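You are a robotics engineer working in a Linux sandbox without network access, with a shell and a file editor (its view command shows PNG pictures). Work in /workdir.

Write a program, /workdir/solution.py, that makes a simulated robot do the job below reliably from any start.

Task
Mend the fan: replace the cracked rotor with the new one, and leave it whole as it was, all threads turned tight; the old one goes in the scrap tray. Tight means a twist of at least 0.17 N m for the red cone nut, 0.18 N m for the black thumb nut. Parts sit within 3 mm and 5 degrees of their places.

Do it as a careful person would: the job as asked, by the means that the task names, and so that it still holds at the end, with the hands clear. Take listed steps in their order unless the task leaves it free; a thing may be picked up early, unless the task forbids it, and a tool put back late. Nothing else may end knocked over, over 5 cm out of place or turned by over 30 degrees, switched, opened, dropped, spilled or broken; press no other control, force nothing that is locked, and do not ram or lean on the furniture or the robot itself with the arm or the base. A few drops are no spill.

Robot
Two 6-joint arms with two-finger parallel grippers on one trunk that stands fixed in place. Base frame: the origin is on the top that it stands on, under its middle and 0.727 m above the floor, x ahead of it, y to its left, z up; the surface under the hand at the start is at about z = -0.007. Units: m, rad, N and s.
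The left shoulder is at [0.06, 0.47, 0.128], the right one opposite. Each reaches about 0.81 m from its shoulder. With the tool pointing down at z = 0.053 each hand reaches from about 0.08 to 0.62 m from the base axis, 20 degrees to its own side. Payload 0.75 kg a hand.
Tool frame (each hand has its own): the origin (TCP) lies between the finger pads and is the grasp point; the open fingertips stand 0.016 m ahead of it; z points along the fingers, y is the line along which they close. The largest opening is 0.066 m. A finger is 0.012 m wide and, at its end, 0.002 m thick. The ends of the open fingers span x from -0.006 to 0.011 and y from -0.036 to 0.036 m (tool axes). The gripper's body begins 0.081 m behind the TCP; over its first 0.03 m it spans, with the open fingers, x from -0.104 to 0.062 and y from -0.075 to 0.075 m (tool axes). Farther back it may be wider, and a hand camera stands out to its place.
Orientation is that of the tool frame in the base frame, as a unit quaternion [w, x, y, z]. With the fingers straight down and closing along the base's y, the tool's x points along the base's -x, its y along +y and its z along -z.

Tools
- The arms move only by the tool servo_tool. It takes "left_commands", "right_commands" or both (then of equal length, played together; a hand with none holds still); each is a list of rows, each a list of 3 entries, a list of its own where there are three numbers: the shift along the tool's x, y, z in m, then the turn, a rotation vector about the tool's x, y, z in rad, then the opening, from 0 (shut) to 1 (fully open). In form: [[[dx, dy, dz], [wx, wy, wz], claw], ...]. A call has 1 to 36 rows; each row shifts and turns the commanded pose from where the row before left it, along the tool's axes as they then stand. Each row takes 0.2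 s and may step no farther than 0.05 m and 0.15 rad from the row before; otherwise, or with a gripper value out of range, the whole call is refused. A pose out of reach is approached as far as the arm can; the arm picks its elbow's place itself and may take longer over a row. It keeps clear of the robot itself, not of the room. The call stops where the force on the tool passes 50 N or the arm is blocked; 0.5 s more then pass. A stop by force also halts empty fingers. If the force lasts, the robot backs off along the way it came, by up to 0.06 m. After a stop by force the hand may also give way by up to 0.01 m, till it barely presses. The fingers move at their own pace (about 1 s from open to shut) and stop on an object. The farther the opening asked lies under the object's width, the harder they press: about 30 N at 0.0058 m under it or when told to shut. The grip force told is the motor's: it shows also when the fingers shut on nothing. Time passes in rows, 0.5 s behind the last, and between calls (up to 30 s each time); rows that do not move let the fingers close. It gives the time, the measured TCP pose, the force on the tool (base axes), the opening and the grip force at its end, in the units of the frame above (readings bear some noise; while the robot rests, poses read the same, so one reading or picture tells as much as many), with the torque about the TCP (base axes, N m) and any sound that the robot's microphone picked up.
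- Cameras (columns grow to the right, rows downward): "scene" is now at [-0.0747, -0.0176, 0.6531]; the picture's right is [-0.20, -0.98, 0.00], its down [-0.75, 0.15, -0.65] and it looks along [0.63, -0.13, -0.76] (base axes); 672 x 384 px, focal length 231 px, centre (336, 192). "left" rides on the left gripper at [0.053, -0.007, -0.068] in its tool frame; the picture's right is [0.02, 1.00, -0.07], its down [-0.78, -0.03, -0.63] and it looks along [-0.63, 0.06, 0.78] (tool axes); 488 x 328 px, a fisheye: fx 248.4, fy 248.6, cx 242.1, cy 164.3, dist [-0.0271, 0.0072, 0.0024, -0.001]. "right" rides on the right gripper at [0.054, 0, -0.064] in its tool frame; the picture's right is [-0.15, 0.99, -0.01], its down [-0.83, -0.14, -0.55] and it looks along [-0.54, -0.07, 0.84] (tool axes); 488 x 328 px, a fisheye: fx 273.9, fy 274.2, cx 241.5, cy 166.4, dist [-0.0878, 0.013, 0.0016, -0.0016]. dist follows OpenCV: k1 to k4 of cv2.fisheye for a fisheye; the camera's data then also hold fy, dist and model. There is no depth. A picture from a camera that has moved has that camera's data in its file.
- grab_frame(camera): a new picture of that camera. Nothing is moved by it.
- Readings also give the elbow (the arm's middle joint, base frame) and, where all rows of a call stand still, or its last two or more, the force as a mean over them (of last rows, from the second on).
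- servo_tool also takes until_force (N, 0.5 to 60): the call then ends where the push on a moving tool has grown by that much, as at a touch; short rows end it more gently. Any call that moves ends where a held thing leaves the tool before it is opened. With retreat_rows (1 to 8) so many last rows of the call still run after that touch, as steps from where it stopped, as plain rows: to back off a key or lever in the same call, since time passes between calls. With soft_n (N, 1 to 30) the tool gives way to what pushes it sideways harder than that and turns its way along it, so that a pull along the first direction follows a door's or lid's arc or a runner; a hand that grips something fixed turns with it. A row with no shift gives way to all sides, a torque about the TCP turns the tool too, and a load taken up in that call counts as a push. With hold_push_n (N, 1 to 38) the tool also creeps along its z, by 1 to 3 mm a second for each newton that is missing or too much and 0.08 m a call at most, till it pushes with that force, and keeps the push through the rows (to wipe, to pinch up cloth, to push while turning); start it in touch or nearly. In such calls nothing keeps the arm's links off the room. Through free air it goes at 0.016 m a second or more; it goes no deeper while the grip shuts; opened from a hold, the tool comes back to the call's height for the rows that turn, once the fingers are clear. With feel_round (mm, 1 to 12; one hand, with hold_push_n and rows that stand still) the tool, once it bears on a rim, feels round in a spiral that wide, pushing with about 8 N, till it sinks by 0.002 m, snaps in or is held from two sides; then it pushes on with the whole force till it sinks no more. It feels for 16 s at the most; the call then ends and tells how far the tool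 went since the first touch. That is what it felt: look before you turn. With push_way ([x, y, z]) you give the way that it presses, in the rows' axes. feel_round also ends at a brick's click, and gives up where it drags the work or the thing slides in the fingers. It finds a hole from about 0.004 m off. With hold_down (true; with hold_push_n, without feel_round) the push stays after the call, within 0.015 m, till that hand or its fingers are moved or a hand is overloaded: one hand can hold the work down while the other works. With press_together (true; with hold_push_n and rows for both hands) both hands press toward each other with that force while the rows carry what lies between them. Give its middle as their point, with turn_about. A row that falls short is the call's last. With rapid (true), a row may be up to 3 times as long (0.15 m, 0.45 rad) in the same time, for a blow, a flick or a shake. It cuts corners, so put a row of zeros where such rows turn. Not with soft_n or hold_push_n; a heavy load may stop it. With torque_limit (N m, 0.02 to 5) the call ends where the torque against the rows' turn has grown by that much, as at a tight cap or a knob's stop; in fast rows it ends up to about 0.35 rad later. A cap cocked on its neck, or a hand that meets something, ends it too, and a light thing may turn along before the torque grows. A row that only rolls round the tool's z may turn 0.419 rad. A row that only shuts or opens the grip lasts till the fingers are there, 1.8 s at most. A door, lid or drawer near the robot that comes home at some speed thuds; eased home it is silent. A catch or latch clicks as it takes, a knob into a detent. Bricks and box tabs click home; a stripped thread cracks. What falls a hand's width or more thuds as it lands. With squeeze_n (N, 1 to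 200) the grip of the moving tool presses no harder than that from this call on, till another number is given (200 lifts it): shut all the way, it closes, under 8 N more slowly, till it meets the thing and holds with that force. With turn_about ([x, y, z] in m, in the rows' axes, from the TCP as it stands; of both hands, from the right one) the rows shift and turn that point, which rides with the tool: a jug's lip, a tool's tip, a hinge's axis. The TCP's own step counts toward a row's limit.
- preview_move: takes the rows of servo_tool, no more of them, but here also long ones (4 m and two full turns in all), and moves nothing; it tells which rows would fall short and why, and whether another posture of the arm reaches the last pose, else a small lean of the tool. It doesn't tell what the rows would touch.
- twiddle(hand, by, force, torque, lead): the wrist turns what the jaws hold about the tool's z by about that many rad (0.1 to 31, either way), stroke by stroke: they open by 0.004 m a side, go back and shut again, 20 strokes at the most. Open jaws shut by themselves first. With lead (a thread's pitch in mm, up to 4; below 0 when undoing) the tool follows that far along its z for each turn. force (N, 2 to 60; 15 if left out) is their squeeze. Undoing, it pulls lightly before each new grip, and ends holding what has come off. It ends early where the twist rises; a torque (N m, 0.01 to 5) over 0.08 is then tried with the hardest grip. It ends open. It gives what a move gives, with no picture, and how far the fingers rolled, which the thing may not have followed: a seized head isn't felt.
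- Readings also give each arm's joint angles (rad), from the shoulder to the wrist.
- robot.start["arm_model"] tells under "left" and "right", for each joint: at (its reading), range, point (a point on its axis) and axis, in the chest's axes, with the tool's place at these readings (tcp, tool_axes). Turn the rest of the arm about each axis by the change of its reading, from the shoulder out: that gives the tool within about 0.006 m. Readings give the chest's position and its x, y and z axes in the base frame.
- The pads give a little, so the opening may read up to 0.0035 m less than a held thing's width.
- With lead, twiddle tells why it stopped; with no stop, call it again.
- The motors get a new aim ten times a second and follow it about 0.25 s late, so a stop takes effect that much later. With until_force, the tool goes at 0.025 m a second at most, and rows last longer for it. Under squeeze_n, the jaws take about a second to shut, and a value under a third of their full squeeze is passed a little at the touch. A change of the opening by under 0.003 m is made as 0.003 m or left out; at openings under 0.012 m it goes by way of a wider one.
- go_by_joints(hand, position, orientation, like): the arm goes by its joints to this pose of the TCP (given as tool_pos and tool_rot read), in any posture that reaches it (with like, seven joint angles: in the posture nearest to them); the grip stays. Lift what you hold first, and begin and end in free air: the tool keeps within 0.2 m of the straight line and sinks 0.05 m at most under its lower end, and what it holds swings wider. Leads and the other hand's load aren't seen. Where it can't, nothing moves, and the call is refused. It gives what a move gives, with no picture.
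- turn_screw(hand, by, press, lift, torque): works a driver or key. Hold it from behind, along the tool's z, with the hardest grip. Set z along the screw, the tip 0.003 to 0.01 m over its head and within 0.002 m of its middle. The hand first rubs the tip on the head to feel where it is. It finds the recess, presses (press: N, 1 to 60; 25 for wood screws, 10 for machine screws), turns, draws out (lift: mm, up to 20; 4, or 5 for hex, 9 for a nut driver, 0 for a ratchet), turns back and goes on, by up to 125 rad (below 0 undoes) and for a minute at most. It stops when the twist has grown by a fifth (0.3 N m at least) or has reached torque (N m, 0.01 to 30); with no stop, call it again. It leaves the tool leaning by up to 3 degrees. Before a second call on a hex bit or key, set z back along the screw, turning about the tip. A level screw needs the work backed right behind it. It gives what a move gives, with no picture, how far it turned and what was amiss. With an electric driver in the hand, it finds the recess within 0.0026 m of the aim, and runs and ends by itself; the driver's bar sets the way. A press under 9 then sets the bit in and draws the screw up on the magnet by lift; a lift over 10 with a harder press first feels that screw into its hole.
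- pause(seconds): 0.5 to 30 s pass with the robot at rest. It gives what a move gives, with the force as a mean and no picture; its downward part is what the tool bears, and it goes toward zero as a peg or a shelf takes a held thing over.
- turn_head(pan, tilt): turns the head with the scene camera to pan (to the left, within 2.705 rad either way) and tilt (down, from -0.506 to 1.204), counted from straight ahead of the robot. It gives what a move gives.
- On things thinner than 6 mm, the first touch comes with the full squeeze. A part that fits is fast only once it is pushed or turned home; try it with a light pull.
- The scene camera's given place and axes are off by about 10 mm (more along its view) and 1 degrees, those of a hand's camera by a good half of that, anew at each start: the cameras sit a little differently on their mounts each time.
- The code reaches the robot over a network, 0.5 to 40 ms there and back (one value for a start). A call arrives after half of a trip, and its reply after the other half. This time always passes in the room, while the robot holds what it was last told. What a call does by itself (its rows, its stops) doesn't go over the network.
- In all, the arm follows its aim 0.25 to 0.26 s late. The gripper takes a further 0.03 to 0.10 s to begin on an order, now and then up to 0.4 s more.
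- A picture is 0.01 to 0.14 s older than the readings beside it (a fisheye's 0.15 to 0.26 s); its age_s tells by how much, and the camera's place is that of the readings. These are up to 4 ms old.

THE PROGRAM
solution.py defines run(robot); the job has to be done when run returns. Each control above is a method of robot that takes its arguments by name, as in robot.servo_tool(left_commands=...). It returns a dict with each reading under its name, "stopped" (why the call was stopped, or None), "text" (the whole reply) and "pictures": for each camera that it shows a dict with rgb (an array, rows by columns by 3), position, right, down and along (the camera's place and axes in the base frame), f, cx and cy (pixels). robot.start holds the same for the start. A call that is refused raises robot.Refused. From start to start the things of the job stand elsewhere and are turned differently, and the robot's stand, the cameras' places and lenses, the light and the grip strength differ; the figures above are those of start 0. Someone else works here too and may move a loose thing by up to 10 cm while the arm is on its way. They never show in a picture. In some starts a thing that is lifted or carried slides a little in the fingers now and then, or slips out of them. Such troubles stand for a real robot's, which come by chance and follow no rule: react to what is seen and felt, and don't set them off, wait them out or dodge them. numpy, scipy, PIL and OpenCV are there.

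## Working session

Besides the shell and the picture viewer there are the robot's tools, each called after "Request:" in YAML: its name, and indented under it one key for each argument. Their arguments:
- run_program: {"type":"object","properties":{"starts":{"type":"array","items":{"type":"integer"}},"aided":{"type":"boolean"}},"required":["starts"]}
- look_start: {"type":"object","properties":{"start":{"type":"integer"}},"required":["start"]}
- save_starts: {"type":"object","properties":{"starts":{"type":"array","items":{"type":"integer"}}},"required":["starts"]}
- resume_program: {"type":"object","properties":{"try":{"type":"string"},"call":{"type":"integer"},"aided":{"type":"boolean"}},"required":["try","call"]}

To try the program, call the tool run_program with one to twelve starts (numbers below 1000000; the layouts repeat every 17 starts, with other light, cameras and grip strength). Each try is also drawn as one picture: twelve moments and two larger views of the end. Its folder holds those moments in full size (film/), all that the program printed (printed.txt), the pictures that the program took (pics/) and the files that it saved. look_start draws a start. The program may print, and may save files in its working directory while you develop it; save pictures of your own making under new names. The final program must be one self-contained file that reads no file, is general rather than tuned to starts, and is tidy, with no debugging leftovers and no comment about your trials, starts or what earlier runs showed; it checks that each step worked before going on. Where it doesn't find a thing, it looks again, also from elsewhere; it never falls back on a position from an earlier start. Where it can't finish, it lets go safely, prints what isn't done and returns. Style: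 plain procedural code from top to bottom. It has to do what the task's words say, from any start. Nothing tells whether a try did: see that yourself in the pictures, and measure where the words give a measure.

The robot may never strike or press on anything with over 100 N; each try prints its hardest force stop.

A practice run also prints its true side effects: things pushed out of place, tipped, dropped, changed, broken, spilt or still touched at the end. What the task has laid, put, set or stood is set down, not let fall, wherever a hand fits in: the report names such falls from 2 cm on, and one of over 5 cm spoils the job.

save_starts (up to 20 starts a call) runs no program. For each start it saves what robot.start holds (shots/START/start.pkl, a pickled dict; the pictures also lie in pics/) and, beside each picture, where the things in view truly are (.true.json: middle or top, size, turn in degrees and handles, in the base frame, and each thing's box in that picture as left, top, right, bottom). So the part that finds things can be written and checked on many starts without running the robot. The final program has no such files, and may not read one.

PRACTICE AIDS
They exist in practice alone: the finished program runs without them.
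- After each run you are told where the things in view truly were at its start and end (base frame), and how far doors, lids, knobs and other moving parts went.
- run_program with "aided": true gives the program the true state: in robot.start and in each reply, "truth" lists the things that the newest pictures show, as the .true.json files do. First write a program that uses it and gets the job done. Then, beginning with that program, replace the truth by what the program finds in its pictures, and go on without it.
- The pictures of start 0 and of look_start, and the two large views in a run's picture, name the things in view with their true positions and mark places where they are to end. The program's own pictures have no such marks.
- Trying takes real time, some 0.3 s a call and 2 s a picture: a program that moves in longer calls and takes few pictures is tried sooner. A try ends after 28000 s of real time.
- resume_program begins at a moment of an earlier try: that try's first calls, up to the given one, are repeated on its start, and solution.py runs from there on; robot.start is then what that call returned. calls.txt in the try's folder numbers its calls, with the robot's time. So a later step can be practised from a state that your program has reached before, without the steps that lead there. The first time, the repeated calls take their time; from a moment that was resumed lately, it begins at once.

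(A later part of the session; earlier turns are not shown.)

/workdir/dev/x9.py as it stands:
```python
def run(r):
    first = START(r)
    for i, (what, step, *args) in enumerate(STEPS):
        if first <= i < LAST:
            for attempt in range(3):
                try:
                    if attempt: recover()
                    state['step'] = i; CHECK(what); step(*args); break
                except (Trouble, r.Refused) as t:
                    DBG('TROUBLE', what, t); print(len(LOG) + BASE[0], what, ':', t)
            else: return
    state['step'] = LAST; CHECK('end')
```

```bash
cd /workdir/dev && ls && cat mk.sh && wc -l p*.py x9.py dbg.py && cat p1_core.py
```

```text
an1.py
an10.py
an11.py
an12.py
an13.py
an2.py
an3.py
an4.py
an5.py
an6.py
an7.py
an8.py
an9.py
base0.py
d.sh
dbg.py
ed.py
fing.pkl
fits.py
lg.py
lib.py
mk.sh
old
p1_core.py
p2_cal.py
p3_see.py
p4_handle.py
p5_job.py
show.py
t1.py
t_b.py
t_col.py
t_r.py
t_scene.py
views.pkl
vis0.py
x1.py
x2.py
x3.py
x4.py
x5.py
x6.py
x7.py
x8.py
x9.py
zoom.py
#!/bin/bash
# mk.sh main.py LAST [run call]
cd /workdir/dev; { cat p[1-5]_*.py $1 dbg.py; echo "LAST = $2"; if [ -n "$3" ]; then echo "FROM = ('$3', $4)"; else echo "FROM = None"; fi; } > ../solution.py; python3 -m py_compile ../solution.py
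  498 p1_core.py
  161 p2_cal.py
  164 p3_see.py
  232 p4_handle.py
  363 p5_job.py
   12 x9.py
   59 dbg.py
 1489 total
"""Replace the cracked rotor of the fan.

The arms' readings are some degrees off, so both arms are first calibrated against the fan's
plate and the board's outline. All places are then kept in that calibrated frame, whose z is
the axis of the fan.
"""
import cv2
import numpy as np
from scipy import ndimage
from scipy.spatial.transform import Rotation

HANDS = ("left", "right")
SIDE = {"left": 1, "right": -1}
JOINTS = [0, 1, 3, 4, 5, 6]
UP = np.array([0.0, 0.0, 1.0])
DOWN = np.diag([-1.0, 1.0, -1.0])
MAX_WIDTH = 0.066
TIP = 0.016

# How far the aim of each joint lies from its reading: at rest, and either way before it moves.
SAG = np.array([0, -20, -7, 0, -1, 0]) / 1000
PLAY = np.array([5, 14, 6, 1.5, 2, 6]) / 1000

# Outline of one finger as its hand's camera sees it, from the pad's face (tool axes).
FINGER = np.array([[-31, 8, -66], [-18.1, 4.6, -30], [-1.6, 0, 15.8], [8.2, 0, 15.8],
                   [8.2, 2, 15.8], [17.05, 21.1, -28], [18.5, 24, -35], [25, 26, -42],
                   [35, 30, -50], [29, 60, -66], [-31, 60, -66]]) / 1000

# The fan's measures at size 1; its size is measured at each start.
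PLATE_HALF, PLATE_HEIGHT = 0.095, 0.069
STUD_OUT, EAR, KNOB_TOP = 0.106, 0.004, 0.040
BOARD_THICKNESS, TRAY_FLOOR = 0.009, 0.004

# For each part: its radius; its width and the fingertips' height where it is gripped; its seat's
# height over the plate; how far above the seat it meets its pin, and where it leaves the thread;
# how many like sides it has; a ring (radius, height) on its top, and log(red / blue) there.
THUMB_NUTS, ROTORS = ("near thumb nut", "far thumb nut"), ("old rotor", "new rotor")
THUMB_NUT = dict(radius=0.013, width=0.0237, tips=0.003, seat=EAR, entry=0.012, thread=0.006,
                 sides=0, top=(0.007, 0.016), warmth=(-0.45, 0.5))
ROTOR = dict(radius=0.071, width=0.0405, tips=0.0135, seat=-0.0375, entry=0.0355, thread=0.0,
             sides=5, top=(0.014, 0.024))
PARTS = {
    "near thumb nut": THUMB_NUT,
    "far thumb nut": THUMB_NUT,
    "cone nut": dict(radius=0.016, width=0.0287, tips=0.003, seat=-0.0138, entry=0.012, thread=0.006,
                     sides=0, top=(0.008, 0.02), warmth=(0.25, 9)),
    "guard": dict(radius=0.117, width=0.0305, tips=0.0265, seat=0.0, entry=0.016, thread=0.0,
                  sides=2, top=(0.009, 0.04), warmth=(-9, -0.1)),
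    "old rotor": dict(ROTOR, warmth=(0.2, 9)),
    "new rotor": dict(ROTOR, warmth=(-0.25, 0.3)),
    "tray": dict(radius=0.085, sides=4, top=(0.07, 0.012), warmth=(0.4, 9)),
    "fan": dict(radius=0.134, sides=4, top=(0.09, PLATE_HEIGHT), warmth=(-0.3, 0.35)),
    "whole fan": dict(sides=4, top=(0.006, PLATE_HEIGHT + 0.04), warmth=(-9, -0.15)),
}
STROKE = 5.6
LEAD = 0.001 * STROKE / (2 * np.pi)

# Layout of the calibration vector. An arm has 6 joint offsets, 3 sags, the shift and turn of
# its foot and those of its camera. The fan has x, y, z, yaw and size; the board has x, y, yaw
# and two half sides; the scene camera has a shift and a turn.
ARM = {"left": slice(0, 21), "right": slice(21, 42)}
FAN, BOARD, HEAD = slice(42, 47), slice(47, 52), slice(52, 58)
ARM_SPREAD = [0.02, 0.01, 0.01, 0.06, 0.04, 0.06] + [0.01] * 3 + [0.003] * 3 + [0.004] * 3 \
    + [0.0004] * 3 + [0.002] * 3
SPREAD = np.array(ARM_SPREAD * 2 + [0.03, 0.03, 0.01, 0.1, 0.06] + [0.03, 0.03, 0.1, 0.03, 0.03]
                  + [0.012] * 3 + [0.02] * 3)

robot = None
state = {}


class Trouble(Exception):
    """A step could not be done."""


# ---------------------------------------------------------------- geometry

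def rot(vector):
    return cv2.Rodrigues(np.asarray(vector, float))[0]


def rot_vector(matrix):
    skew = (matrix - matrix.T)[[2, 0, 1], [1, 2, 0]] / 2
    if np.trace(matrix) > 2.9999:
        return skew
    return cv2.Rodrigues(matrix)[0].ravel()


def spin(angle):
    return rot(UP * angle)


def heading(angle):
    return np.array([np.cos(angle), np.sin(angle), 0.0])


def bearing(vector):
    return np.arctan2(vector[1], vector[0])


def wrap(angle, period=2 * np.pi):
    return (angle + period / 2) % period - period / 2


def length(vector):
    return np.linalg.norm(vector, axis=-1)


def attitude(yaw, lean=0.0):
    """Fingers down, the camera looking toward yaw, the fingertips leaning that way."""
    return spin(yaw) @ rot([0, -lean, 0]) @ DOWN


def squared_up(axes):
    u, _, v = np.linalg.svd(np.array(axes, float).T)
    return u @ v


# ---------------------------------------------------------------- the arms' kinematics

def read_pose(hand, q):
    """The tool's pose as the robot would read it at these joint angles, and its Jacobian."""
    model = state["model"][hand]
    turn, shift, axes, points = np.eye(3), state["chest"], [], []
    for angle, j in zip(q, JOINTS):
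        axis = np.array(model["axis"][j])
        axis, point = axis / length(axis), np.array(model["point"][j])
        axes.append(turn @ axis)
        points.append(turn @ point + shift)
        step = rot(axis * (angle - model["at"][j]))
        shift = shift + turn @ (point - step @ point)
        turn = turn @ step
    place = turn @ model["tcp"] + shift
    jacobian = np.hstack([np.cross(axes, place - np.array(points)), axes]).T
    return place, turn @ squared_up(model["tool_axes"]), jacobian


def shoulder(hand):
    return state["chest"] + state["model"][hand]["point"][1]


def true_pose(hand, q, cal=None):
    """Where the tool really is at these joint readings."""
    arm = (state["cal"] if cal is None else cal)[ARM[hand]]
    real = q + arm[:6]
    real[[1, 2, 4]] -= arm[6:9] * read_pose(hand, q)[2][2, [1, 2, 4]]
    place, turn, jacobian = read_pose(hand, real)
    foot, tilt = shoulder(hand), rot(arm[12:15])
    return tilt @ (place - foot) + foot + arm[9:12], tilt @ turn, jacobian


def joints(hand):
    return np.array(state["reading"][hand + "_joint angles"])[JOINTS]


def tool(hand):
    """The tool's real pose now."""
    q = joints(hand)
    place, turn, _ = true_pose(hand, q)
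    return place + state["reading"][hand + "_tool_pos"] - read_pose(hand, q)[0], turn


def solve_joints(hand, place, turn, pose=true_pose, q=None):
    """Joint readings that give this pose, or None."""
    if q is None:
        out = bearing(place - shoulder(hand))
        roll = wrap(bearing(-turn[:, 0]) - out)
        q = np.array([-SIDE[hand] * out, 0.3, 1.2, 0.0, 1.6, SIDE[hand] * roll])
    for _ in range(30):
        at, axes, jacobian = pose(hand, q)
        miss = np.r_[place - at, rot_vector(turn @ axes.T)]
        if np.abs(miss).max() < 2e-5:
            return q
        step = np.linalg.solve(jacobian.T @ jacobian + 1e-6 * np.eye(6), jacobian.T @ miss)
        q = q + step * min(1.0, 0.3 / np.abs(step).max())
    return None


def reaches(hand, place, turn, elbow=0.55):
    """Whether the arm takes this pose with its elbow still bent and its joints off their stops."""
    q = solve_joints(hand, place, turn)
    limits = np.array(state["model"][hand]["range"])[JOINTS]
    return q is not None and q[2] > elbow and np.all((q > limits[:, 0] + 0.06) & (q < limits[:, 1] - 0.06))


def within_reach(hand, place, turn):
    """The place, drawn toward the shoulder as far as the arm needs it."""
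    inward = -heading(bearing(place - shoulder(hand)))
    for back in np.arange(0.0, 0.4, 0.01):
        if reaches(hand, place + inward * back, turn):
            return place + inward * back
    raise Trouble("a pose is out of the %s arm's reach" % hand)


def outward(hand, place):
    return bearing(place - shoulder(hand))


# ---------------------------------------------------------------- moving

def servo(hand, rows, **options):
    """Play rows of (shift, turn) at the hand's present opening, and keep track of the arm's aim."""
    at, axes = state["aim"][hand]
    for shift, turn in rows:
        at, axes = at + axes @ shift, axes @ rot(turn)
    state["aim"][hand] = at, axes
    rows = [[[float(v) for v in shift], [float(v) for v in turn], state["claw"][hand]] for shift, turn in rows]
    for first in range(0, len(rows), 36):
        state["reading"] = robot.servo_tool(**{hand + "_commands": rows[first:first + 36]}, **options)
        if state["reading"]["stopped"]:
            state["aim"][hand] = read_pose(hand, joints(hand))[:2]
            break
    return state["reading"]


def still(count):
    return [(np.zeros(3), np.zeros(3))] * count


def drive(hand, path, **options):
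    """Lead the arm's aim through these joint angles."""
    at, axes = state["aim"][hand]
    rows = []
    for q in path:
        goal, goal_axes, _ = read_pose(hand, q)
        shift, turn = goal - at, rot_vector(axes.T @ goal_axes)
        count = int(max(length(shift) / 0.049, length(turn) / 0.148)) + 1
        rows += [((axes @ rot(turn * i / count)).T @ shift / count, turn / count) for i in range(count)]
        at, axes = goal, goal_axes
    return servo(hand, rows, **options)


def lag(hand, q, way=0.0):
    """How far the aim must lie ahead of joints that move this way (-1 to 1); reach loads the shoulder."""
    behind, ahead = state["lag"][hand] * [1, 2 * abs(read_pose(hand, q)[2][2, 1]), 1, 1, 1, 1]
    return (ahead + behind) / 2 + (ahead - behind) / 2 * way


def follow(hand, path, rest=0, learn=0.6):
    """Take the joints along a path, leading them by their lag, and leave them unstrained."""
    ways = np.tanh(np.diff([joints(hand)] + path, axis=0) / 0.0007)
    aims = [q + lag(hand, q, way) for q, way in zip(path, ways)]
    reading = drive(hand, aims + [aims[-1]] + [path[-1] + lag(hand, path[-1])] * (1 + rest))
    if reading["stopped"]:
        raise Trouble("the %s arm was stopped: %s" % (hand, reading["stopped"]))
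    short = np.clip(path[-1] - joints(hand), -PLAY - 0.003, PLAY + 0.003)
    behind, ahead = state["lag"][hand] + learn * short * (0.7 + 0.3 * np.outer([-1, 1], ways[-1]))
    state["lag"][hand] = (ahead + behind) / 2 + np.outer([-1, 1], np.clip((ahead - behind) / 2, PLAY / 2, PLAY * 2))
    FOLLOW(hand, path, ways, aims)


def move(hand, place, turn, step=0.025, **options):
    """Go straight to a pose; the wrist rolls the way round that its joint allows."""
    at, axes = tool(hand)
    yaws = [outward(hand, p) + wrap(bearing(-r[:, 0]) - outward(hand, p)) for p, r in ((at, axes), (place, turn))]
    swing = yaws[1] - yaws[0]
    tilt = rot_vector(axes.T @ spin(-swing) @ turn)
    count = int(max(length(place - at) / step, (abs(swing) + length(tilt)) / 0.135)) + 1
    path = [joints(hand)]
    for t in np.arange(1, count + 1) / count:
        path.append(solve_joints(hand, at + (place - at) * t, spin(swing * t) @ axes @ rot(tilt * t), q=path[-1]))
        if path[-1] is None:
            raise Trouble("a move is out of the %s arm's reach" % hand)
    follow(hand, path[1:], **options)


def swing_to(hand, q):
    """Go to these joint angles through free air, which also sets the arm's aim anew."""
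    if q is None:
        raise Trouble("a pose is out of the %s arm's reach" % hand)
    at, axes, _ = read_pose(hand, q + lag(hand, q))
    state["reading"] = robot.go_by_joints(hand=hand, position=at.tolist(), like=np.insert(q, 2, 0.0).tolist(),
                                          orientation=np.roll(Rotation.from_matrix(axes).as_quat(), 1).tolist())
    state["aim"][hand] = at, axes


def reset_aim(hand):
    """Strokes and stops make the arm's aim drift from the one kept here; start afresh."""
    state["lag"][hand] = state["lag"][hand] - state["lag"][hand].mean(0) + SAG
    try:
        swing_to(hand, joints(hand))
    except robot.Refused as refusal:
        DBG("refused", refusal)
        state["aim"][hand] = read_pose(hand, joints(hand) + lag(hand, joints(hand)))[:2]


def settle(hand, place, turn, within=0.0006, height=0.002):
    """Work off what is left of the way; sideways with the wrist alone, whose joints stick the least."""
    for attempt in range(7):
        (at, axes), q = tool(hand), joints(hand)
        miss = np.r_[place - at, rot_vector(turn @ axes.T)]
        jacobian = read_pose(hand, q)[2]
        if attempt < 3 and (abs(miss[2]) > height or length(miss[:2]) > 0.005):
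            q += np.linalg.solve(jacobian, miss)
        elif length(miss[:2]) > within or abs(miss[5]) > 15 * within:
            q[3:] += np.linalg.solve(jacobian[[0, 1, 5], 3:], miss[[0, 1, 5]]) * 0.8
        else:
            break
        follow(hand, [q])
    DBG("settle", attempt, MM(tool(hand)[0] - place), MM(rot_vector(turn @ tool(hand)[1].T)))


def lower(hand, place, turn, **tolerances):
    """Come down on a place from above."""
    if tool(hand)[0][2] > place[2] + 0.016:
        move(hand, place + UP * 0.01, turn, step=0.01)
    move(hand, place, turn, step=0.005)
    settle(hand, place, turn, **tolerances)


def roll(angle, advance=0.0, step=0.41):
    count = int(abs(angle) / step) + 1
    return [(UP * advance / count, UP * angle / count)] * count


def twist(hand):
    """The torque against a clockwise turn."""
    return state["reading"][hand + "_ft_torque"][2]


def width(hand):
    return state["reading"][hand + "_gripper_width"]


def set_jaws(hand, opening, then=()):
    state["claw"][hand] = float(np.clip(opening / MAX_WIDTH, 0.0, 1.0))
    servo(hand, still(1) + list(then))
    return width(hand)


# ---------------------------------------------------------------- cameras

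def project(view, points):
    """Pixels of points given in the camera's axes."""
    off = np.hypot(points[..., 0], points[..., 1]) + 1e-12
    if "dist" in view:
        angle = np.arctan2(off, points[..., 2])
        gain = angle * np.polyval(np.r_[view["dist"][::-1], 1.0], angle ** 2) / off
    else:
        gain = 1 / np.maximum(points[..., 2], 1e-3)
    return np.stack([view["cx"] + view["f"] * gain * points[..., 0],
                     view["cy"] + view.get("fy", view["f"]) * gain * points[..., 1]], -1)


def sample(image, pixels):
    pixels = pixels.astype(np.float32)
    return cv2.remap(image, pixels[..., 0], pixels[..., 1], cv2.INTER_LINEAR)


def given_pose(picture):
    return np.array(picture["position"]), squared_up([picture[k] for k in ("right", "down", "along")])


def shifted(pose, change):
    return pose[0] + change[:3], rot(change[3:]) @ pose[1]


def camera(view, cal=None):
    """The real place and axes of the camera that took a view."""
    cal, name = state["cal"] if cal is None else cal, view["name"]
    if name == "scene":
        return shifted(given_pose(view), cal[HEAD])
    place, turn, _ = true_pose(name, view["joints"], cal)
    seat, axes = shifted(state["mount"][name], cal[ARM[name]][15:])
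    return place + turn @ seat, turn @ axes


def pixels_of(view, points):
    place, axes = camera(view)
    return project(view, (points - place) @ axes)


def take_view(name, mask_fingers=True):
    """A new picture, with the pixels that neither the lens's rim nor the fingers cover."""
    view = dict(robot.grab_frame(camera=name)["pictures"][name], name=name)
    view["image"] = view["rgb"].astype(np.float32)
    clear = np.zeros(view["rgb"].shape[:2], np.uint8)
    clear[1:-1, 1:-1] = 1
    if name != "scene":
        place, axes = given_pose(view)
        seat, seat_axes = state["given_mount"][name]
        turn = axes @ seat_axes.T
        q = solve_joints(name, place - turn @ seat, turn, read_pose, joints(name))
        view["joints"], view["width"] = joints(name) if q is None else q, width(name)
        rows, columns = np.indices(clear.shape)
        clear[np.hypot(columns - view["cx"], rows - view["cy"]) > 0.54 * clear.shape[1]] = 0
        seat, seat_axes = state["mount"][name]
        finger = np.vstack([np.linspace(a, b, 8) for a, b in zip(FINGER, np.roll(FINGER, -1, 0))])
        for side in (1, -1) if mask_fingers else ():
            points = (finger + [0, view["width"] / 2, 0]) * [1, side, 1]
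            cv2.fillPoly(clear, [project(view, (points - seat) @ seat_axes).round().astype(np.int32)], 0)
    view["clear"] = cv2.erode(clear, np.ones((7, 7), np.uint8)).astype(np.float32)
    return view


# ---------------------------------------------------------------- fitting outlines to pictures
# An outline is an array with a row for each point: its place, the way the edge runs there, how
# the colour rises across the edge to its right (zeros: any change), and whether it is in sight.

ANY = (0.0, 0.0, 0.0)


def edge_points(points, ways, colour=ANY, seen=True):
    count = len(points)
    return np.column_stack([points, np.broadcast_to(ways, (count, 3)),
                            np.broadcast_to(colour, (count, 3)), np.broadcast_to(seen, count)])


def line(a, b, count, colour=ANY, seen=True, inset=0.04):
    a, b = np.asarray(a, float), np.asarray(b, float)
    points = a + (b - a) * np.linspace(inset, 1 - inset, count)[:, None]
    return edge_points(points, (b - a) / length(b - a), colour, seen)


def circle(radius, z, count, colour=ANY):
    angle = np.arange(count) * 2 * np.pi / count
    return edge_points(np.column_stack([radius * np.cos(angle), radius * np.sin(angle), np.full(count, z)]),
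                       np.column_stack([-np.sin(angle), np.cos(angle), np.zeros(count)]), colour)


def placed(outline, place, turn):
    return np.column_stack([outline[:, :3] @ turn.T + place, outline[:, 3:6] @ turn.T, outline[:, 6:]])


def seen_from(outline, pose):
    return placed(outline, -pose[0] @ pose[1], pose[1].T)


def trace(view, outline):
    """Pixels of an outline in the camera's axes, their normals, and which of them are in sight."""
    pixels = project(view, outline[:, :3])
    way = project(view, outline[:, :3] + 1e-4 * outline[:, 3:6]) - pixels
    way /= length(way)[:, None] + 1e-12
    seen = (outline[:, 9] > 0) & (outline[:, 2] > 0.01) & (sample(view["clear"], pixels[None])[0] > 0.99)
    return pixels, way[:, ::-1] * [-1, 1], seen


def seek_edges(view, outline, radius):
    """For each point of the outline, the strongest fitting edge within so many pixels."""
    pixels, normal, seen = trace(view, outline)
    steps = np.arange(-radius - 3, radius + 3.1, 0.25)
    across = pixels[:, None] + normal[:, None] * steps[:, None]
    along = normal[:, None, ::-1] * [1, -1]
    profile = sum(sample(view["image"], across + along * k) for k in (-1.5, -0.5, 0.5, 1.5)) / 4
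    slope = ndimage.gaussian_filter1d(profile, 3, axis=1, order=1) * 4
    colour = outline[:, None, 6:9]
    strength = np.where(colour.any(2), (slope * colour).sum(2), length(slope))
    strength *= (np.abs(steps) <= radius) * (sample(view["clear"], across) > 0.5)
    best = (strength * (1 - 0.4 * (steps / radius) ** 2 * (radius > 3))).argmax(1)
    found = seen & (strength.max(1) > 2.0) & (np.abs(steps[best]) < radius)
    return pixels + normal * steps[best, None], normal, found, seen


def fit_outline(views, outline_of, start, covariance, radii, prior=None):
    """Fit the numbers that outline_of(view, numbers) depends on to the views' edges.

    Returns them, their covariance, and for each view a mark for each point: 1 where it lies on
    an edge, 0 where it doesn't, nan where it is out of sight.
    """
    count = len(start)
    slack = np.tile([0.0002] * 3 + [0.0008] * 3, len(views))
    values = np.r_[start, np.zeros(len(slack))]
    prior = np.r_[start if prior is None else prior, np.zeros(len(slack))]
    known = np.diag(np.r_[np.zeros(count), slack ** -2])
    known[:count, :count] = np.linalg.inv(covariance)

    def outline_at(view, numbers):
        return placed(outline_of(view, numbers[:count]), numbers[-6:-3], rot(numbers[-3:]))

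    tolerances = {}
    for radius in radii:
        terms, step = [], np.zeros(len(values))
        for i, view in enumerate(views):
            index = np.r_[0:count, count + 6 * i:count + 6 * i + 6]
            outline = outline_at(view, values[index])
            edges, normal, found, seen = seek_edges(view, outline, radius)
            tolerances[i] = np.maximum(0.9, 0.0005 * view["f"] / length(outline[:, :3]))
            misses = np.array([((project(view, outline_at(view, values[index] + nudge)[:, :3]) - edges)
                                * normal).sum(1) for nudge in 1e-6 * np.eye(count + 7, count + 6)])
            terms.append((index, misses[-1], (misses[:-1] - misses[-1]).T * 1e6, found, seen))
        for _ in range(6):
            information, pull = known.copy(), known @ (prior - values)
            for index, miss, slope, found, _ in terms:
                weight = found / ((0.3 * radius) ** 2 + 2 * (miss + slope @ step[index]) ** 2)
                information[np.ix_(index, index)] += (slope.T * weight) @ slope
                pull[index] -= (slope.T * weight) @ miss
            step = np.linalg.solve(information, pull)
        values = values + step
    marks = [np.where(seen, found & (np.abs(miss + slope @ step[index]) < tolerances[i]), np.nan)
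             for i, (index, miss, slope, found, seen) in enumerate(terms)]
    return values[:count], np.linalg.inv(information)[:count, :count], marks


def share(marks, least=8):
    """The share of the points in sight that lie on edges."""
    return np.nansum(marks) / max(np.isfinite(marks).sum(), least)
```

```bash
cd /workdir/dev && cat p2_cal.py p3_see.py
```

```text
# ---------------------------------------------------------------- calibration

PLATE_POINTS = 160


def finger_outline(view, change):
    brighter = (0.58, 0.58, 0.58)
    lines = []
    for side in (1, -1):
        corners = (FINGER + [0, view["width"] / 2, 0]) * [1, side, 1]
        for first, count, inset in ((1, 20, 0.05), (2, 10, 0.2), (4, 20, 0.08)):
            a, b = corners[[first, first + 1]][::-side]
            lines.append(line(a, b, count, brighter, inset=inset))
    return seen_from(np.vstack(lines), shifted(state["given_mount"][view["name"]], change))


def fit_mount(views):
    """How the camera's seat differs from its data, from the fingers' outline."""
    covariance = np.diag(np.array([0.006] * 3 + [0.007] * 3) ** 2)
    rough = [dict(view, image=60 * np.log(np.clip(view["image"], 35, 110))) for view in views]
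    best = (0.0, None)
    for start in np.vstack([np.zeros(6), 0.007 * np.eye(6)[:3], -0.007 * np.eye(6)[:3]]):
        change = fit_outline(rough, finger_outline, start, covariance, (30, 20, 12, 6), np.zeros(6))[0]
        change, _, marks = fit_outline(views, finger_outline, change, covariance, (4, 2, 2), np.zeros(6))
        best = max(best, (share(np.hstack(marks)), change), key=lambda fit: fit[0])
        if best[0] > 0.9:
            break
    return best


def calibrate_mount(hand):
    for yaw in (0.0, 0.5, -0.5):
        views = []
        move(hand, rest_place(hand) - 0.05 * UP, attitude(yaw))
        for opening in (0.02, MAX_WIDTH):
            set_jaws(hand, opening)
            servo(hand, still(2))
            views.append(take_view(hand, mask_fingers=False))
        quality, change = fit_mount(views)
        DBG("mount", hand, quality, change * 1e3)
        if quality > 0.8:
            state["mount"][hand] = shifted(state["given_mount"][hand], change)
            return
    raise Trouble("the %s camera doesn't show its fingers clearly" % hand)


def fan_centre():
    """The middle of the plate's top face."""
    return state["cal"][FAN][:3].copy()


def fan_yaw():
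    return state["cal"][FAN][3]


def size():
    return state["cal"][FAN][4]


def board_height():
    return fan_centre()[2] - PLATE_HEIGHT * size()


def seat(name):
    """The pose that a part has on the whole fan; its x points to the far stud."""
    turn = spin(fan_yaw() + np.pi / 4)
    out = {"near thumb nut": -STUD_OUT, "far thumb nut": STUD_OUT}.get(name, 0.0)
    return fan_centre() + turn @ [out, 0.0, PARTS[name]["seat"]] * size(), turn


def inside_board(points):
    """How far inside the board's green face these points lie."""
    board = state["cal"][BOARD]
    return (board[3:] - np.abs((points[..., :2] - board[:2]) @ spin(board[2])[:2, :2])).min(-1)


def ground(points):
    """The height of the board or the table under these points."""
    return board_height() - BOARD_THICKNESS * size() * (inside_board(points) < -0.008)


def behind_fan(eye, points, fan):
    """Which of these low points the fan's plate or duct hides from the eye."""
    hidden = np.zeros(points.shape[:-1], bool)
    for depth, half, norm in ((0.0, 0.101, np.inf), (0.035, 0.09, 2), (0.065, 0.09, 2)):
        part = (fan[2] - depth * fan[4] - eye[2]) / (points[..., 2] - eye[2])
        crossing = (eye + (points - eye) * part[..., None] - fan[:3]) @ spin(fan[3])
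        hidden |= (np.linalg.norm(crossing[..., :2], norm, -1) < half * fan[4]) & (part > 0) & (part < 1)
    return hidden


def bench_outline(view, cal):
    """The edges of the fan's plate, then those of the board's green face."""
    pose, fan, board = camera(view, cal), cal[FAN], cal[BOARD]
    square = np.array([[1.0, -1, 0], [1, 1, 0], [-1, 1, 0], [-1, -1, 0], [1, -1, 0]])
    plate = square * PLATE_HALF * fan[4] @ spin(fan[3]).T + fan[:3]
    green = square * [board[3], board[4], 0] @ spin(board[2]).T + [*board[:2], fan[2] - PLATE_HEIGHT * fan[4]]
    lines = [line(a, b, PLATE_POINTS // 4, seen=(pose[0] - a) @ (a + b - 2 * fan[:3]) < 0)
             for a, b in zip(plate, plate[1:])]
    rim = np.vstack([line(a, b, count, (1.0, -0.5, 0.0)) for a, b, count in zip(green, green[1:], (70, 30, 70, 30))])
    rim[:, 9] = ~behind_fan(pose[0], rim[:, :3], fan)
    return seen_from(np.vstack(lines + [rim]), pose)


def blue_blob(view, near, within):
    """The middle of the guard's blue knob in a view, or None."""
    image = cv2.GaussianBlur(view["image"], (0, 0), 1.0) + 10
    blueness = np.minimum(np.log(image[..., 2] / image[..., 0]), 3 * np.log(image[..., 2] / image[..., 1]))
    rows, columns = np.indices(blueness.shape)
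    blueness *= (np.hypot(columns - near[0], rows - near[1]) < within) * view["clear"]
    smooth = cv2.GaussianBlur(blueness, (0, 0), 2.0)
    peak = np.unravel_index(smooth.argmax(), smooth.shape)
    labels = ndimage.label(blueness > 0.65 * smooth[peak])[0]
    if smooth[peak] < 0.2 or not labels[peak]:
        return None
    return np.array(ndimage.center_of_mass(labels == labels[peak])[::-1])


def knob_pixel(view, cal):
    place, axes = camera(view, cal)
    return project(view, (cal[FAN][:3] + UP * (KNOB_TOP - 0.006) * cal[FAN][4] - place) @ axes)


def fit_knob(views, cal, covariance):
    """A first calibration that brings the knob to where the views show it."""
    sights = [(view, blue_blob(view, knob_pixel(view, cal), 90)) for view in views]
    sights = [(view, blob) for view, blob in sights if blob is not None]
    known, start = np.linalg.inv(covariance), cal
    for scale in (30, 15, 8, 4, 3) if sights else ():
        misses = np.array([np.hstack([knob_pixel(view, cal + nudge) - blob for view, blob in sights])
                           for nudge in 1e-6 * np.eye(len(cal) + 1, len(cal))])
        miss, slope = misses[-1], (misses[:-1] - misses[-1]).T * 1e6
        weight = 1 / (4 + 4 * (miss / scale) ** 2)
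        cal = cal + np.linalg.solve(known + (slope.T * weight) @ slope,
                                    known @ (start - cal) - (slope.T * weight) @ miss)
    return cal


def calibrate_arm(hand):
    """Look at the fan from several sides and fit the arm's errors to what is seen."""
    views = []
    for looks in (((0.0, 0.15, 0.0), (0.9, 0.10, 0.0), (0.3, 0.09, 0.25), (-0.9, 0.14, 0.0), (-1.6, 0.10, 0.0)),
                  ((-0.4, 0.16, 0.1), (0.5, 0.15, 0.0), (1.4, 0.12, 0.0))):
        for swing, height, lean in looks:
            over = within_reach(hand, fan_centre() + UP * height, attitude(outward(hand, fan_centre())))
            swing *= SIDE[hand] * np.interp(length((over - fan_centre())[:2]), (0.03, 0.12), (1.0, 0.35))
            yaw = outward(hand, fan_centre()) + swing
            turn = attitude(yaw, lean)
            place = fan_centre() + UP * height - heading(yaw) * (0.015 + lean * height)
            move(hand, within_reach(hand, place, turn), turn, rest=3)
            views.append(take_view(hand))
        cal = fit_knob(views, state["cal"], state["covariance"])
        cal, covariance, marks = fit_outline(views, bench_outline, cal, state["covariance"],
                                             (16, 12, 8, 5, 3, 2, 2), state["cal"])
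        DBG("arm", hand, [(round(share(m[:PLATE_POINTS]), 2), round(share(m[PLATE_POINTS:]), 2)) for m in marks], np.degrees(cal[ARM[hand]][:6]), cal[FAN], np.sqrt(np.diag(covariance))[FAN])
        if share(np.hstack([mark[:PLATE_POINTS] for mark in marks])) > 0.65:
            state["cal"], state["covariance"] = cal, covariance
            return views
    raise Trouble("the %s camera doesn't find the fan's outline" % hand)


# ---------------------------------------------------------------- seeing the parts
# A part's pose is the middle of its underside and its axes.

def drum(eye, radius, low, high, count=36):
    """The outline of an upright cylinder as seen from the eye."""
    rims = [circle(radius, low, count), circle(radius, high, count)]
    for rim, faces_eye in zip(rims, (eye[2] < low, eye[2] > high)):
        rim[:, 9] = faces_eye | (((eye - rim[:, :3])[:, :2] * rim[:, :2]).sum(1) > 0)
    half = np.arccos(min(1.0, radius / (length(eye[:2]) + 1e-9)))
    flanks = [heading(bearing(eye) + side * half) * radius for side in (1, -1)]
    return np.vstack(rims + [line(at + UP * low, at + UP * high, 4, seen=half > 0.3, inset=0.2) for at in flanks])


def chain(corners, count, inset=0.15):
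    return np.vstack([line(a, b, count, inset=inset) for a, b in zip(corners, corners[1:])])


def all_round(outline, times):
    return np.vstack([placed(outline, 0.0, spin(i * 2 * np.pi / times)) for i in range(times)])


def shape_outline(name, eye):
    """A part's outline at size 1, in its own axes."""
    if name in THUMB_NUTS:
        return drum(eye, 0.0125, 0.0, 0.0158)
    if name == "cone nut":
        return np.vstack([drum(eye, 0.0152, 0.0, 0.0133), circle(0.005, 0.0226, 12)])
    if name in ROTORS:
        half = np.array([[24, 12, 11.3], [47.7, 24.8, 13.9], [57.3, 22.5, 13.4], [69.4, 11.8, 11.2]])
        blade = np.vstack([half, half[::-1] * [1, -1, -1] + [0, 0, 17.6]]) / 1000
        return np.vstack([all_round(chain(blade, 3, 0.22), 5), circle(0.0211, 0.0219, 30), circle(0.0042, 0.0243, 16)])
    if name == "guard":
        ear = chain(np.array([[90, 9.8, 4], [116.3, 9.8, 4], [116.3, -9.8, 4], [90, -9.8, 4]]) / 1000, 8)
        hole = placed(circle(0.0038, EAR, 12), [STUD_OUT, 0, 0], np.eye(3))
        return np.vstack([all_round(np.vstack([ear, hole]), 2), drum(eye, 0.0155, 0.0236, 0.0388, 24),
                          circle(0.0234, 0.0236, 24)])
    if name == "tray":
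        return all_round(line([0.08, -0.066, 0.0215], [0.08, 0.066, 0.0215], 20), 4)
    plate = all_round(line([PLATE_HALF, -PLATE_HALF, PLATE_HEIGHT], [PLATE_HALF, PLATE_HALF, PLATE_HEIGHT], 20), 4)
    return np.vstack([plate, circle(0.077, PLATE_HEIGHT, 24)])


def part_outline(view, name, pose):
    place, turn = pose
    return placed(shape_outline(name, (camera(view)[0] - place) @ turn / size()), place, turn * size())


def fit_part(view, name, pose, spread, radii, axes=np.eye(3)):
    """A part's pose and how well it fits, given the spread of its shift and turn along these axes."""
    def outline_of(view, change):
        return seen_from(part_outline(view, name, shifted(pose, change)), camera(view))

    root = np.kron(np.eye(2), axes) * spread * [1, 1, 1, 1, 1, 1 if PARTS[name]["sides"] else 0.01]
    change, _, marks = fit_outline([view], outline_of, np.zeros(6), root @ root.T, radii)
    FIT([view], name, outline_of, change, marks)
    return shifted(pose, change), share(marks[0], 24)


def edge_grain(view, blur):
    """At each pixel, the doubled angle of the edge there, as a vector of length 0 to 1."""
    down, right = np.gradient(cv2.GaussianBlur(view["image"], (0, 0), blur), axis=(0, 1))
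    grain = np.dstack([(down ** 2 - right ** 2).sum(2), (-2 * right * down).sum(2)])
    return grain * (view["clear"] / ((right ** 2 + down ** 2).sum(2) + float(5 / blur) ** 2))[..., None]


def edge_support(view, grain, outline, shifts):
    """For each shift of an outline, how well the picture's edges run along it (up to 1)."""
    place, axes = camera(view)
    outline = outline[outline[:, 9] > 0]
    points = (outline[:, :3] + shifts[:, None] - place) @ axes
    pixels = project(view, points)
    way = project(view, points + 1e-4 * outline[:, 3:6] @ axes) - pixels
    double, found = 2 * np.arctan2(way[..., 1], way[..., 0]), sample(grain, pixels)
    total = (found[..., 0] * np.cos(double) + found[..., 1] * np.sin(double)).sum(1)
    return total / np.maximum(sample(view["clear"], pixels).sum(1), 0.4 * len(outline))


def grid(span, step):
    steps = np.arange(-int(span / step), int(span / step) + 1) * step
    return np.stack(np.meshgrid(steps, steps, [0.0]), -1).reshape(-1, 3)


def colours_at(view, points):
    """The logarithms of red, green and blue at these points, and which of them are in sight."""
    pixels = pixels_of(view, points)
    return np.log(sample(cv2.blur(view["image"], (3, 3)), pixels) + 10), sample(view["clear"], pixels) > 0.5


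def has_colour(view, name, pose, shifts):
    """For each shift, whether the part's top would lie on its own colour."""
    part = PARTS[name]
    spots = placed(circle(*part["top"], 8), pose[0], pose[1] * size())[:, :3]
    colours, seen = colours_at(view, spots + shifts[:, None])
    warmth, green = colours[..., 0] - colours[..., 2], colours[..., 1] - colours[..., [0, 2]].max(-1)
    fits = (warmth > part["warmth"][0]) & (warmth < part["warmth"][1]) & (green < 0.06)
    return (fits & seen).sum(1) > 0.55 * seen.sum(1)


def search(view, name, pose, span, swing=np.pi):
    """The pose near this one where the picture looks most like the part, or None."""
    pixel = length(pose[0] - camera(view)[0]) / view["f"]
    step = max(0.001, 1.5 * pixel, span / 60)
    shifts = grid(span, step)
    if name in state["loose"]:
        shifts[:, 2] = ground(pose[0] + shifts) - ground(pose[0])
    shifts = shifts[has_colour(view, name, pose, shifts)]
    grain, best = edge_grain(view, max(1.2, 0.55 * step / pixel)), (0.2, None)
    sides, turn_step = PARTS[name]["sides"], 1.5 * step / 0.1
    count = int(min(swing, np.pi / sides) / turn_step) + 1 if sides else 0
    for yaw in np.arange(-count, count + 1) * turn_step if len(shifts) else ():
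        turn = pose[1] @ spin(yaw)
        support = edge_support(view, grain, part_outline(view, name, (pose[0], turn))[::2], shifts)
        if support.max() > best[0]:
            best = support.max(), (pose[0] + shifts[support.argmax()], turn)
    DBG("search", name, len(shifts), best[0], best[1] and MM(best[1][0] - pose[0]))
    return best[1]


def find_part(view, name, pose, span, swing=np.pi, height=0.002, tilt=0.01, least=0.5):
    """The part's measured pose, or None where the view doesn't show it near this pose."""
    pose = search(view, name, pose, span, swing)
    if pose is None:
        return None
    pose, quality = fit_part(view, name, pose, (0.003, 0.003, height, tilt, tilt, 0.04),
                             (12, 8, 5, 3, 2) if tilt > 0.03 else (5, 3, 2))
    return pose if quality > least else None


def find_board(view):
    """The middle, yaw and half sides of the board's green face, or None."""
    points = grid(0.52, 0.004) + [0.3, 0, 0]
    side = round(len(points) ** 0.5)
    colours, seen = colours_at(view, points.reshape(side, side, 3))
    greenness = np.where(seen & (colours[..., 1] > colours[..., 2] - 0.2), colours[..., 1] - colours[..., 0], -1.0)
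    green = np.abs(greenness - np.sort(greenness.ravel())[-4000]) < 0.08
    labels = ndimage.label(ndimage.binary_opening(green, iterations=2))[0].ravel()
    green = (labels > 0) & (np.bincount(labels)[labels] > 200)
    if green.sum() < 3000:
        return None
    (x, y), sides, angle = cv2.minAreaRect(points[green, :2].astype(np.float32))
    return x, y, wrap(np.radians(angle), np.pi / 2), min(sides) / 2, max(sides) / 2


def find_bench(view):
    """Place the board and the fan roughly from a view of the scene camera."""
    board = find_board(view)
    if board is None:
        return False
    fits = []
    for scale in (0.95, 1.0, 1.06):
        state["cal"][BOARD], state["cal"][FAN] = board, (0, 0, 0, 0, scale)
        pose = search(view, "whole fan", (np.array([*board[:2], 0.003]), np.eye(3)), 0.3)
        if pose is not None:
            state["cal"][FAN] = *(pose[0] + UP * PLATE_HEIGHT * scale), bearing(pose[1][:, 0]), scale
            cal, covariance, marks = fit_outline([view], bench_outline, state["cal"], np.diag(SPREAD ** 2), (4, 3, 2, 2))
            fits.append((share(marks[0][:PLATE_POINTS], 40), cal, covariance))
    quality, cal, covariance = max(fits, key=lambda fit: fit[0], default=(0, None, None))
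    DBG("bench", [round(fit[0], 2) for fit in fits])
    if quality < 0.5:
        return False
    state["cal"], state["covariance"] = cal, covariance + np.diag((0.15 * SPREAD) ** 2)
    return True
```

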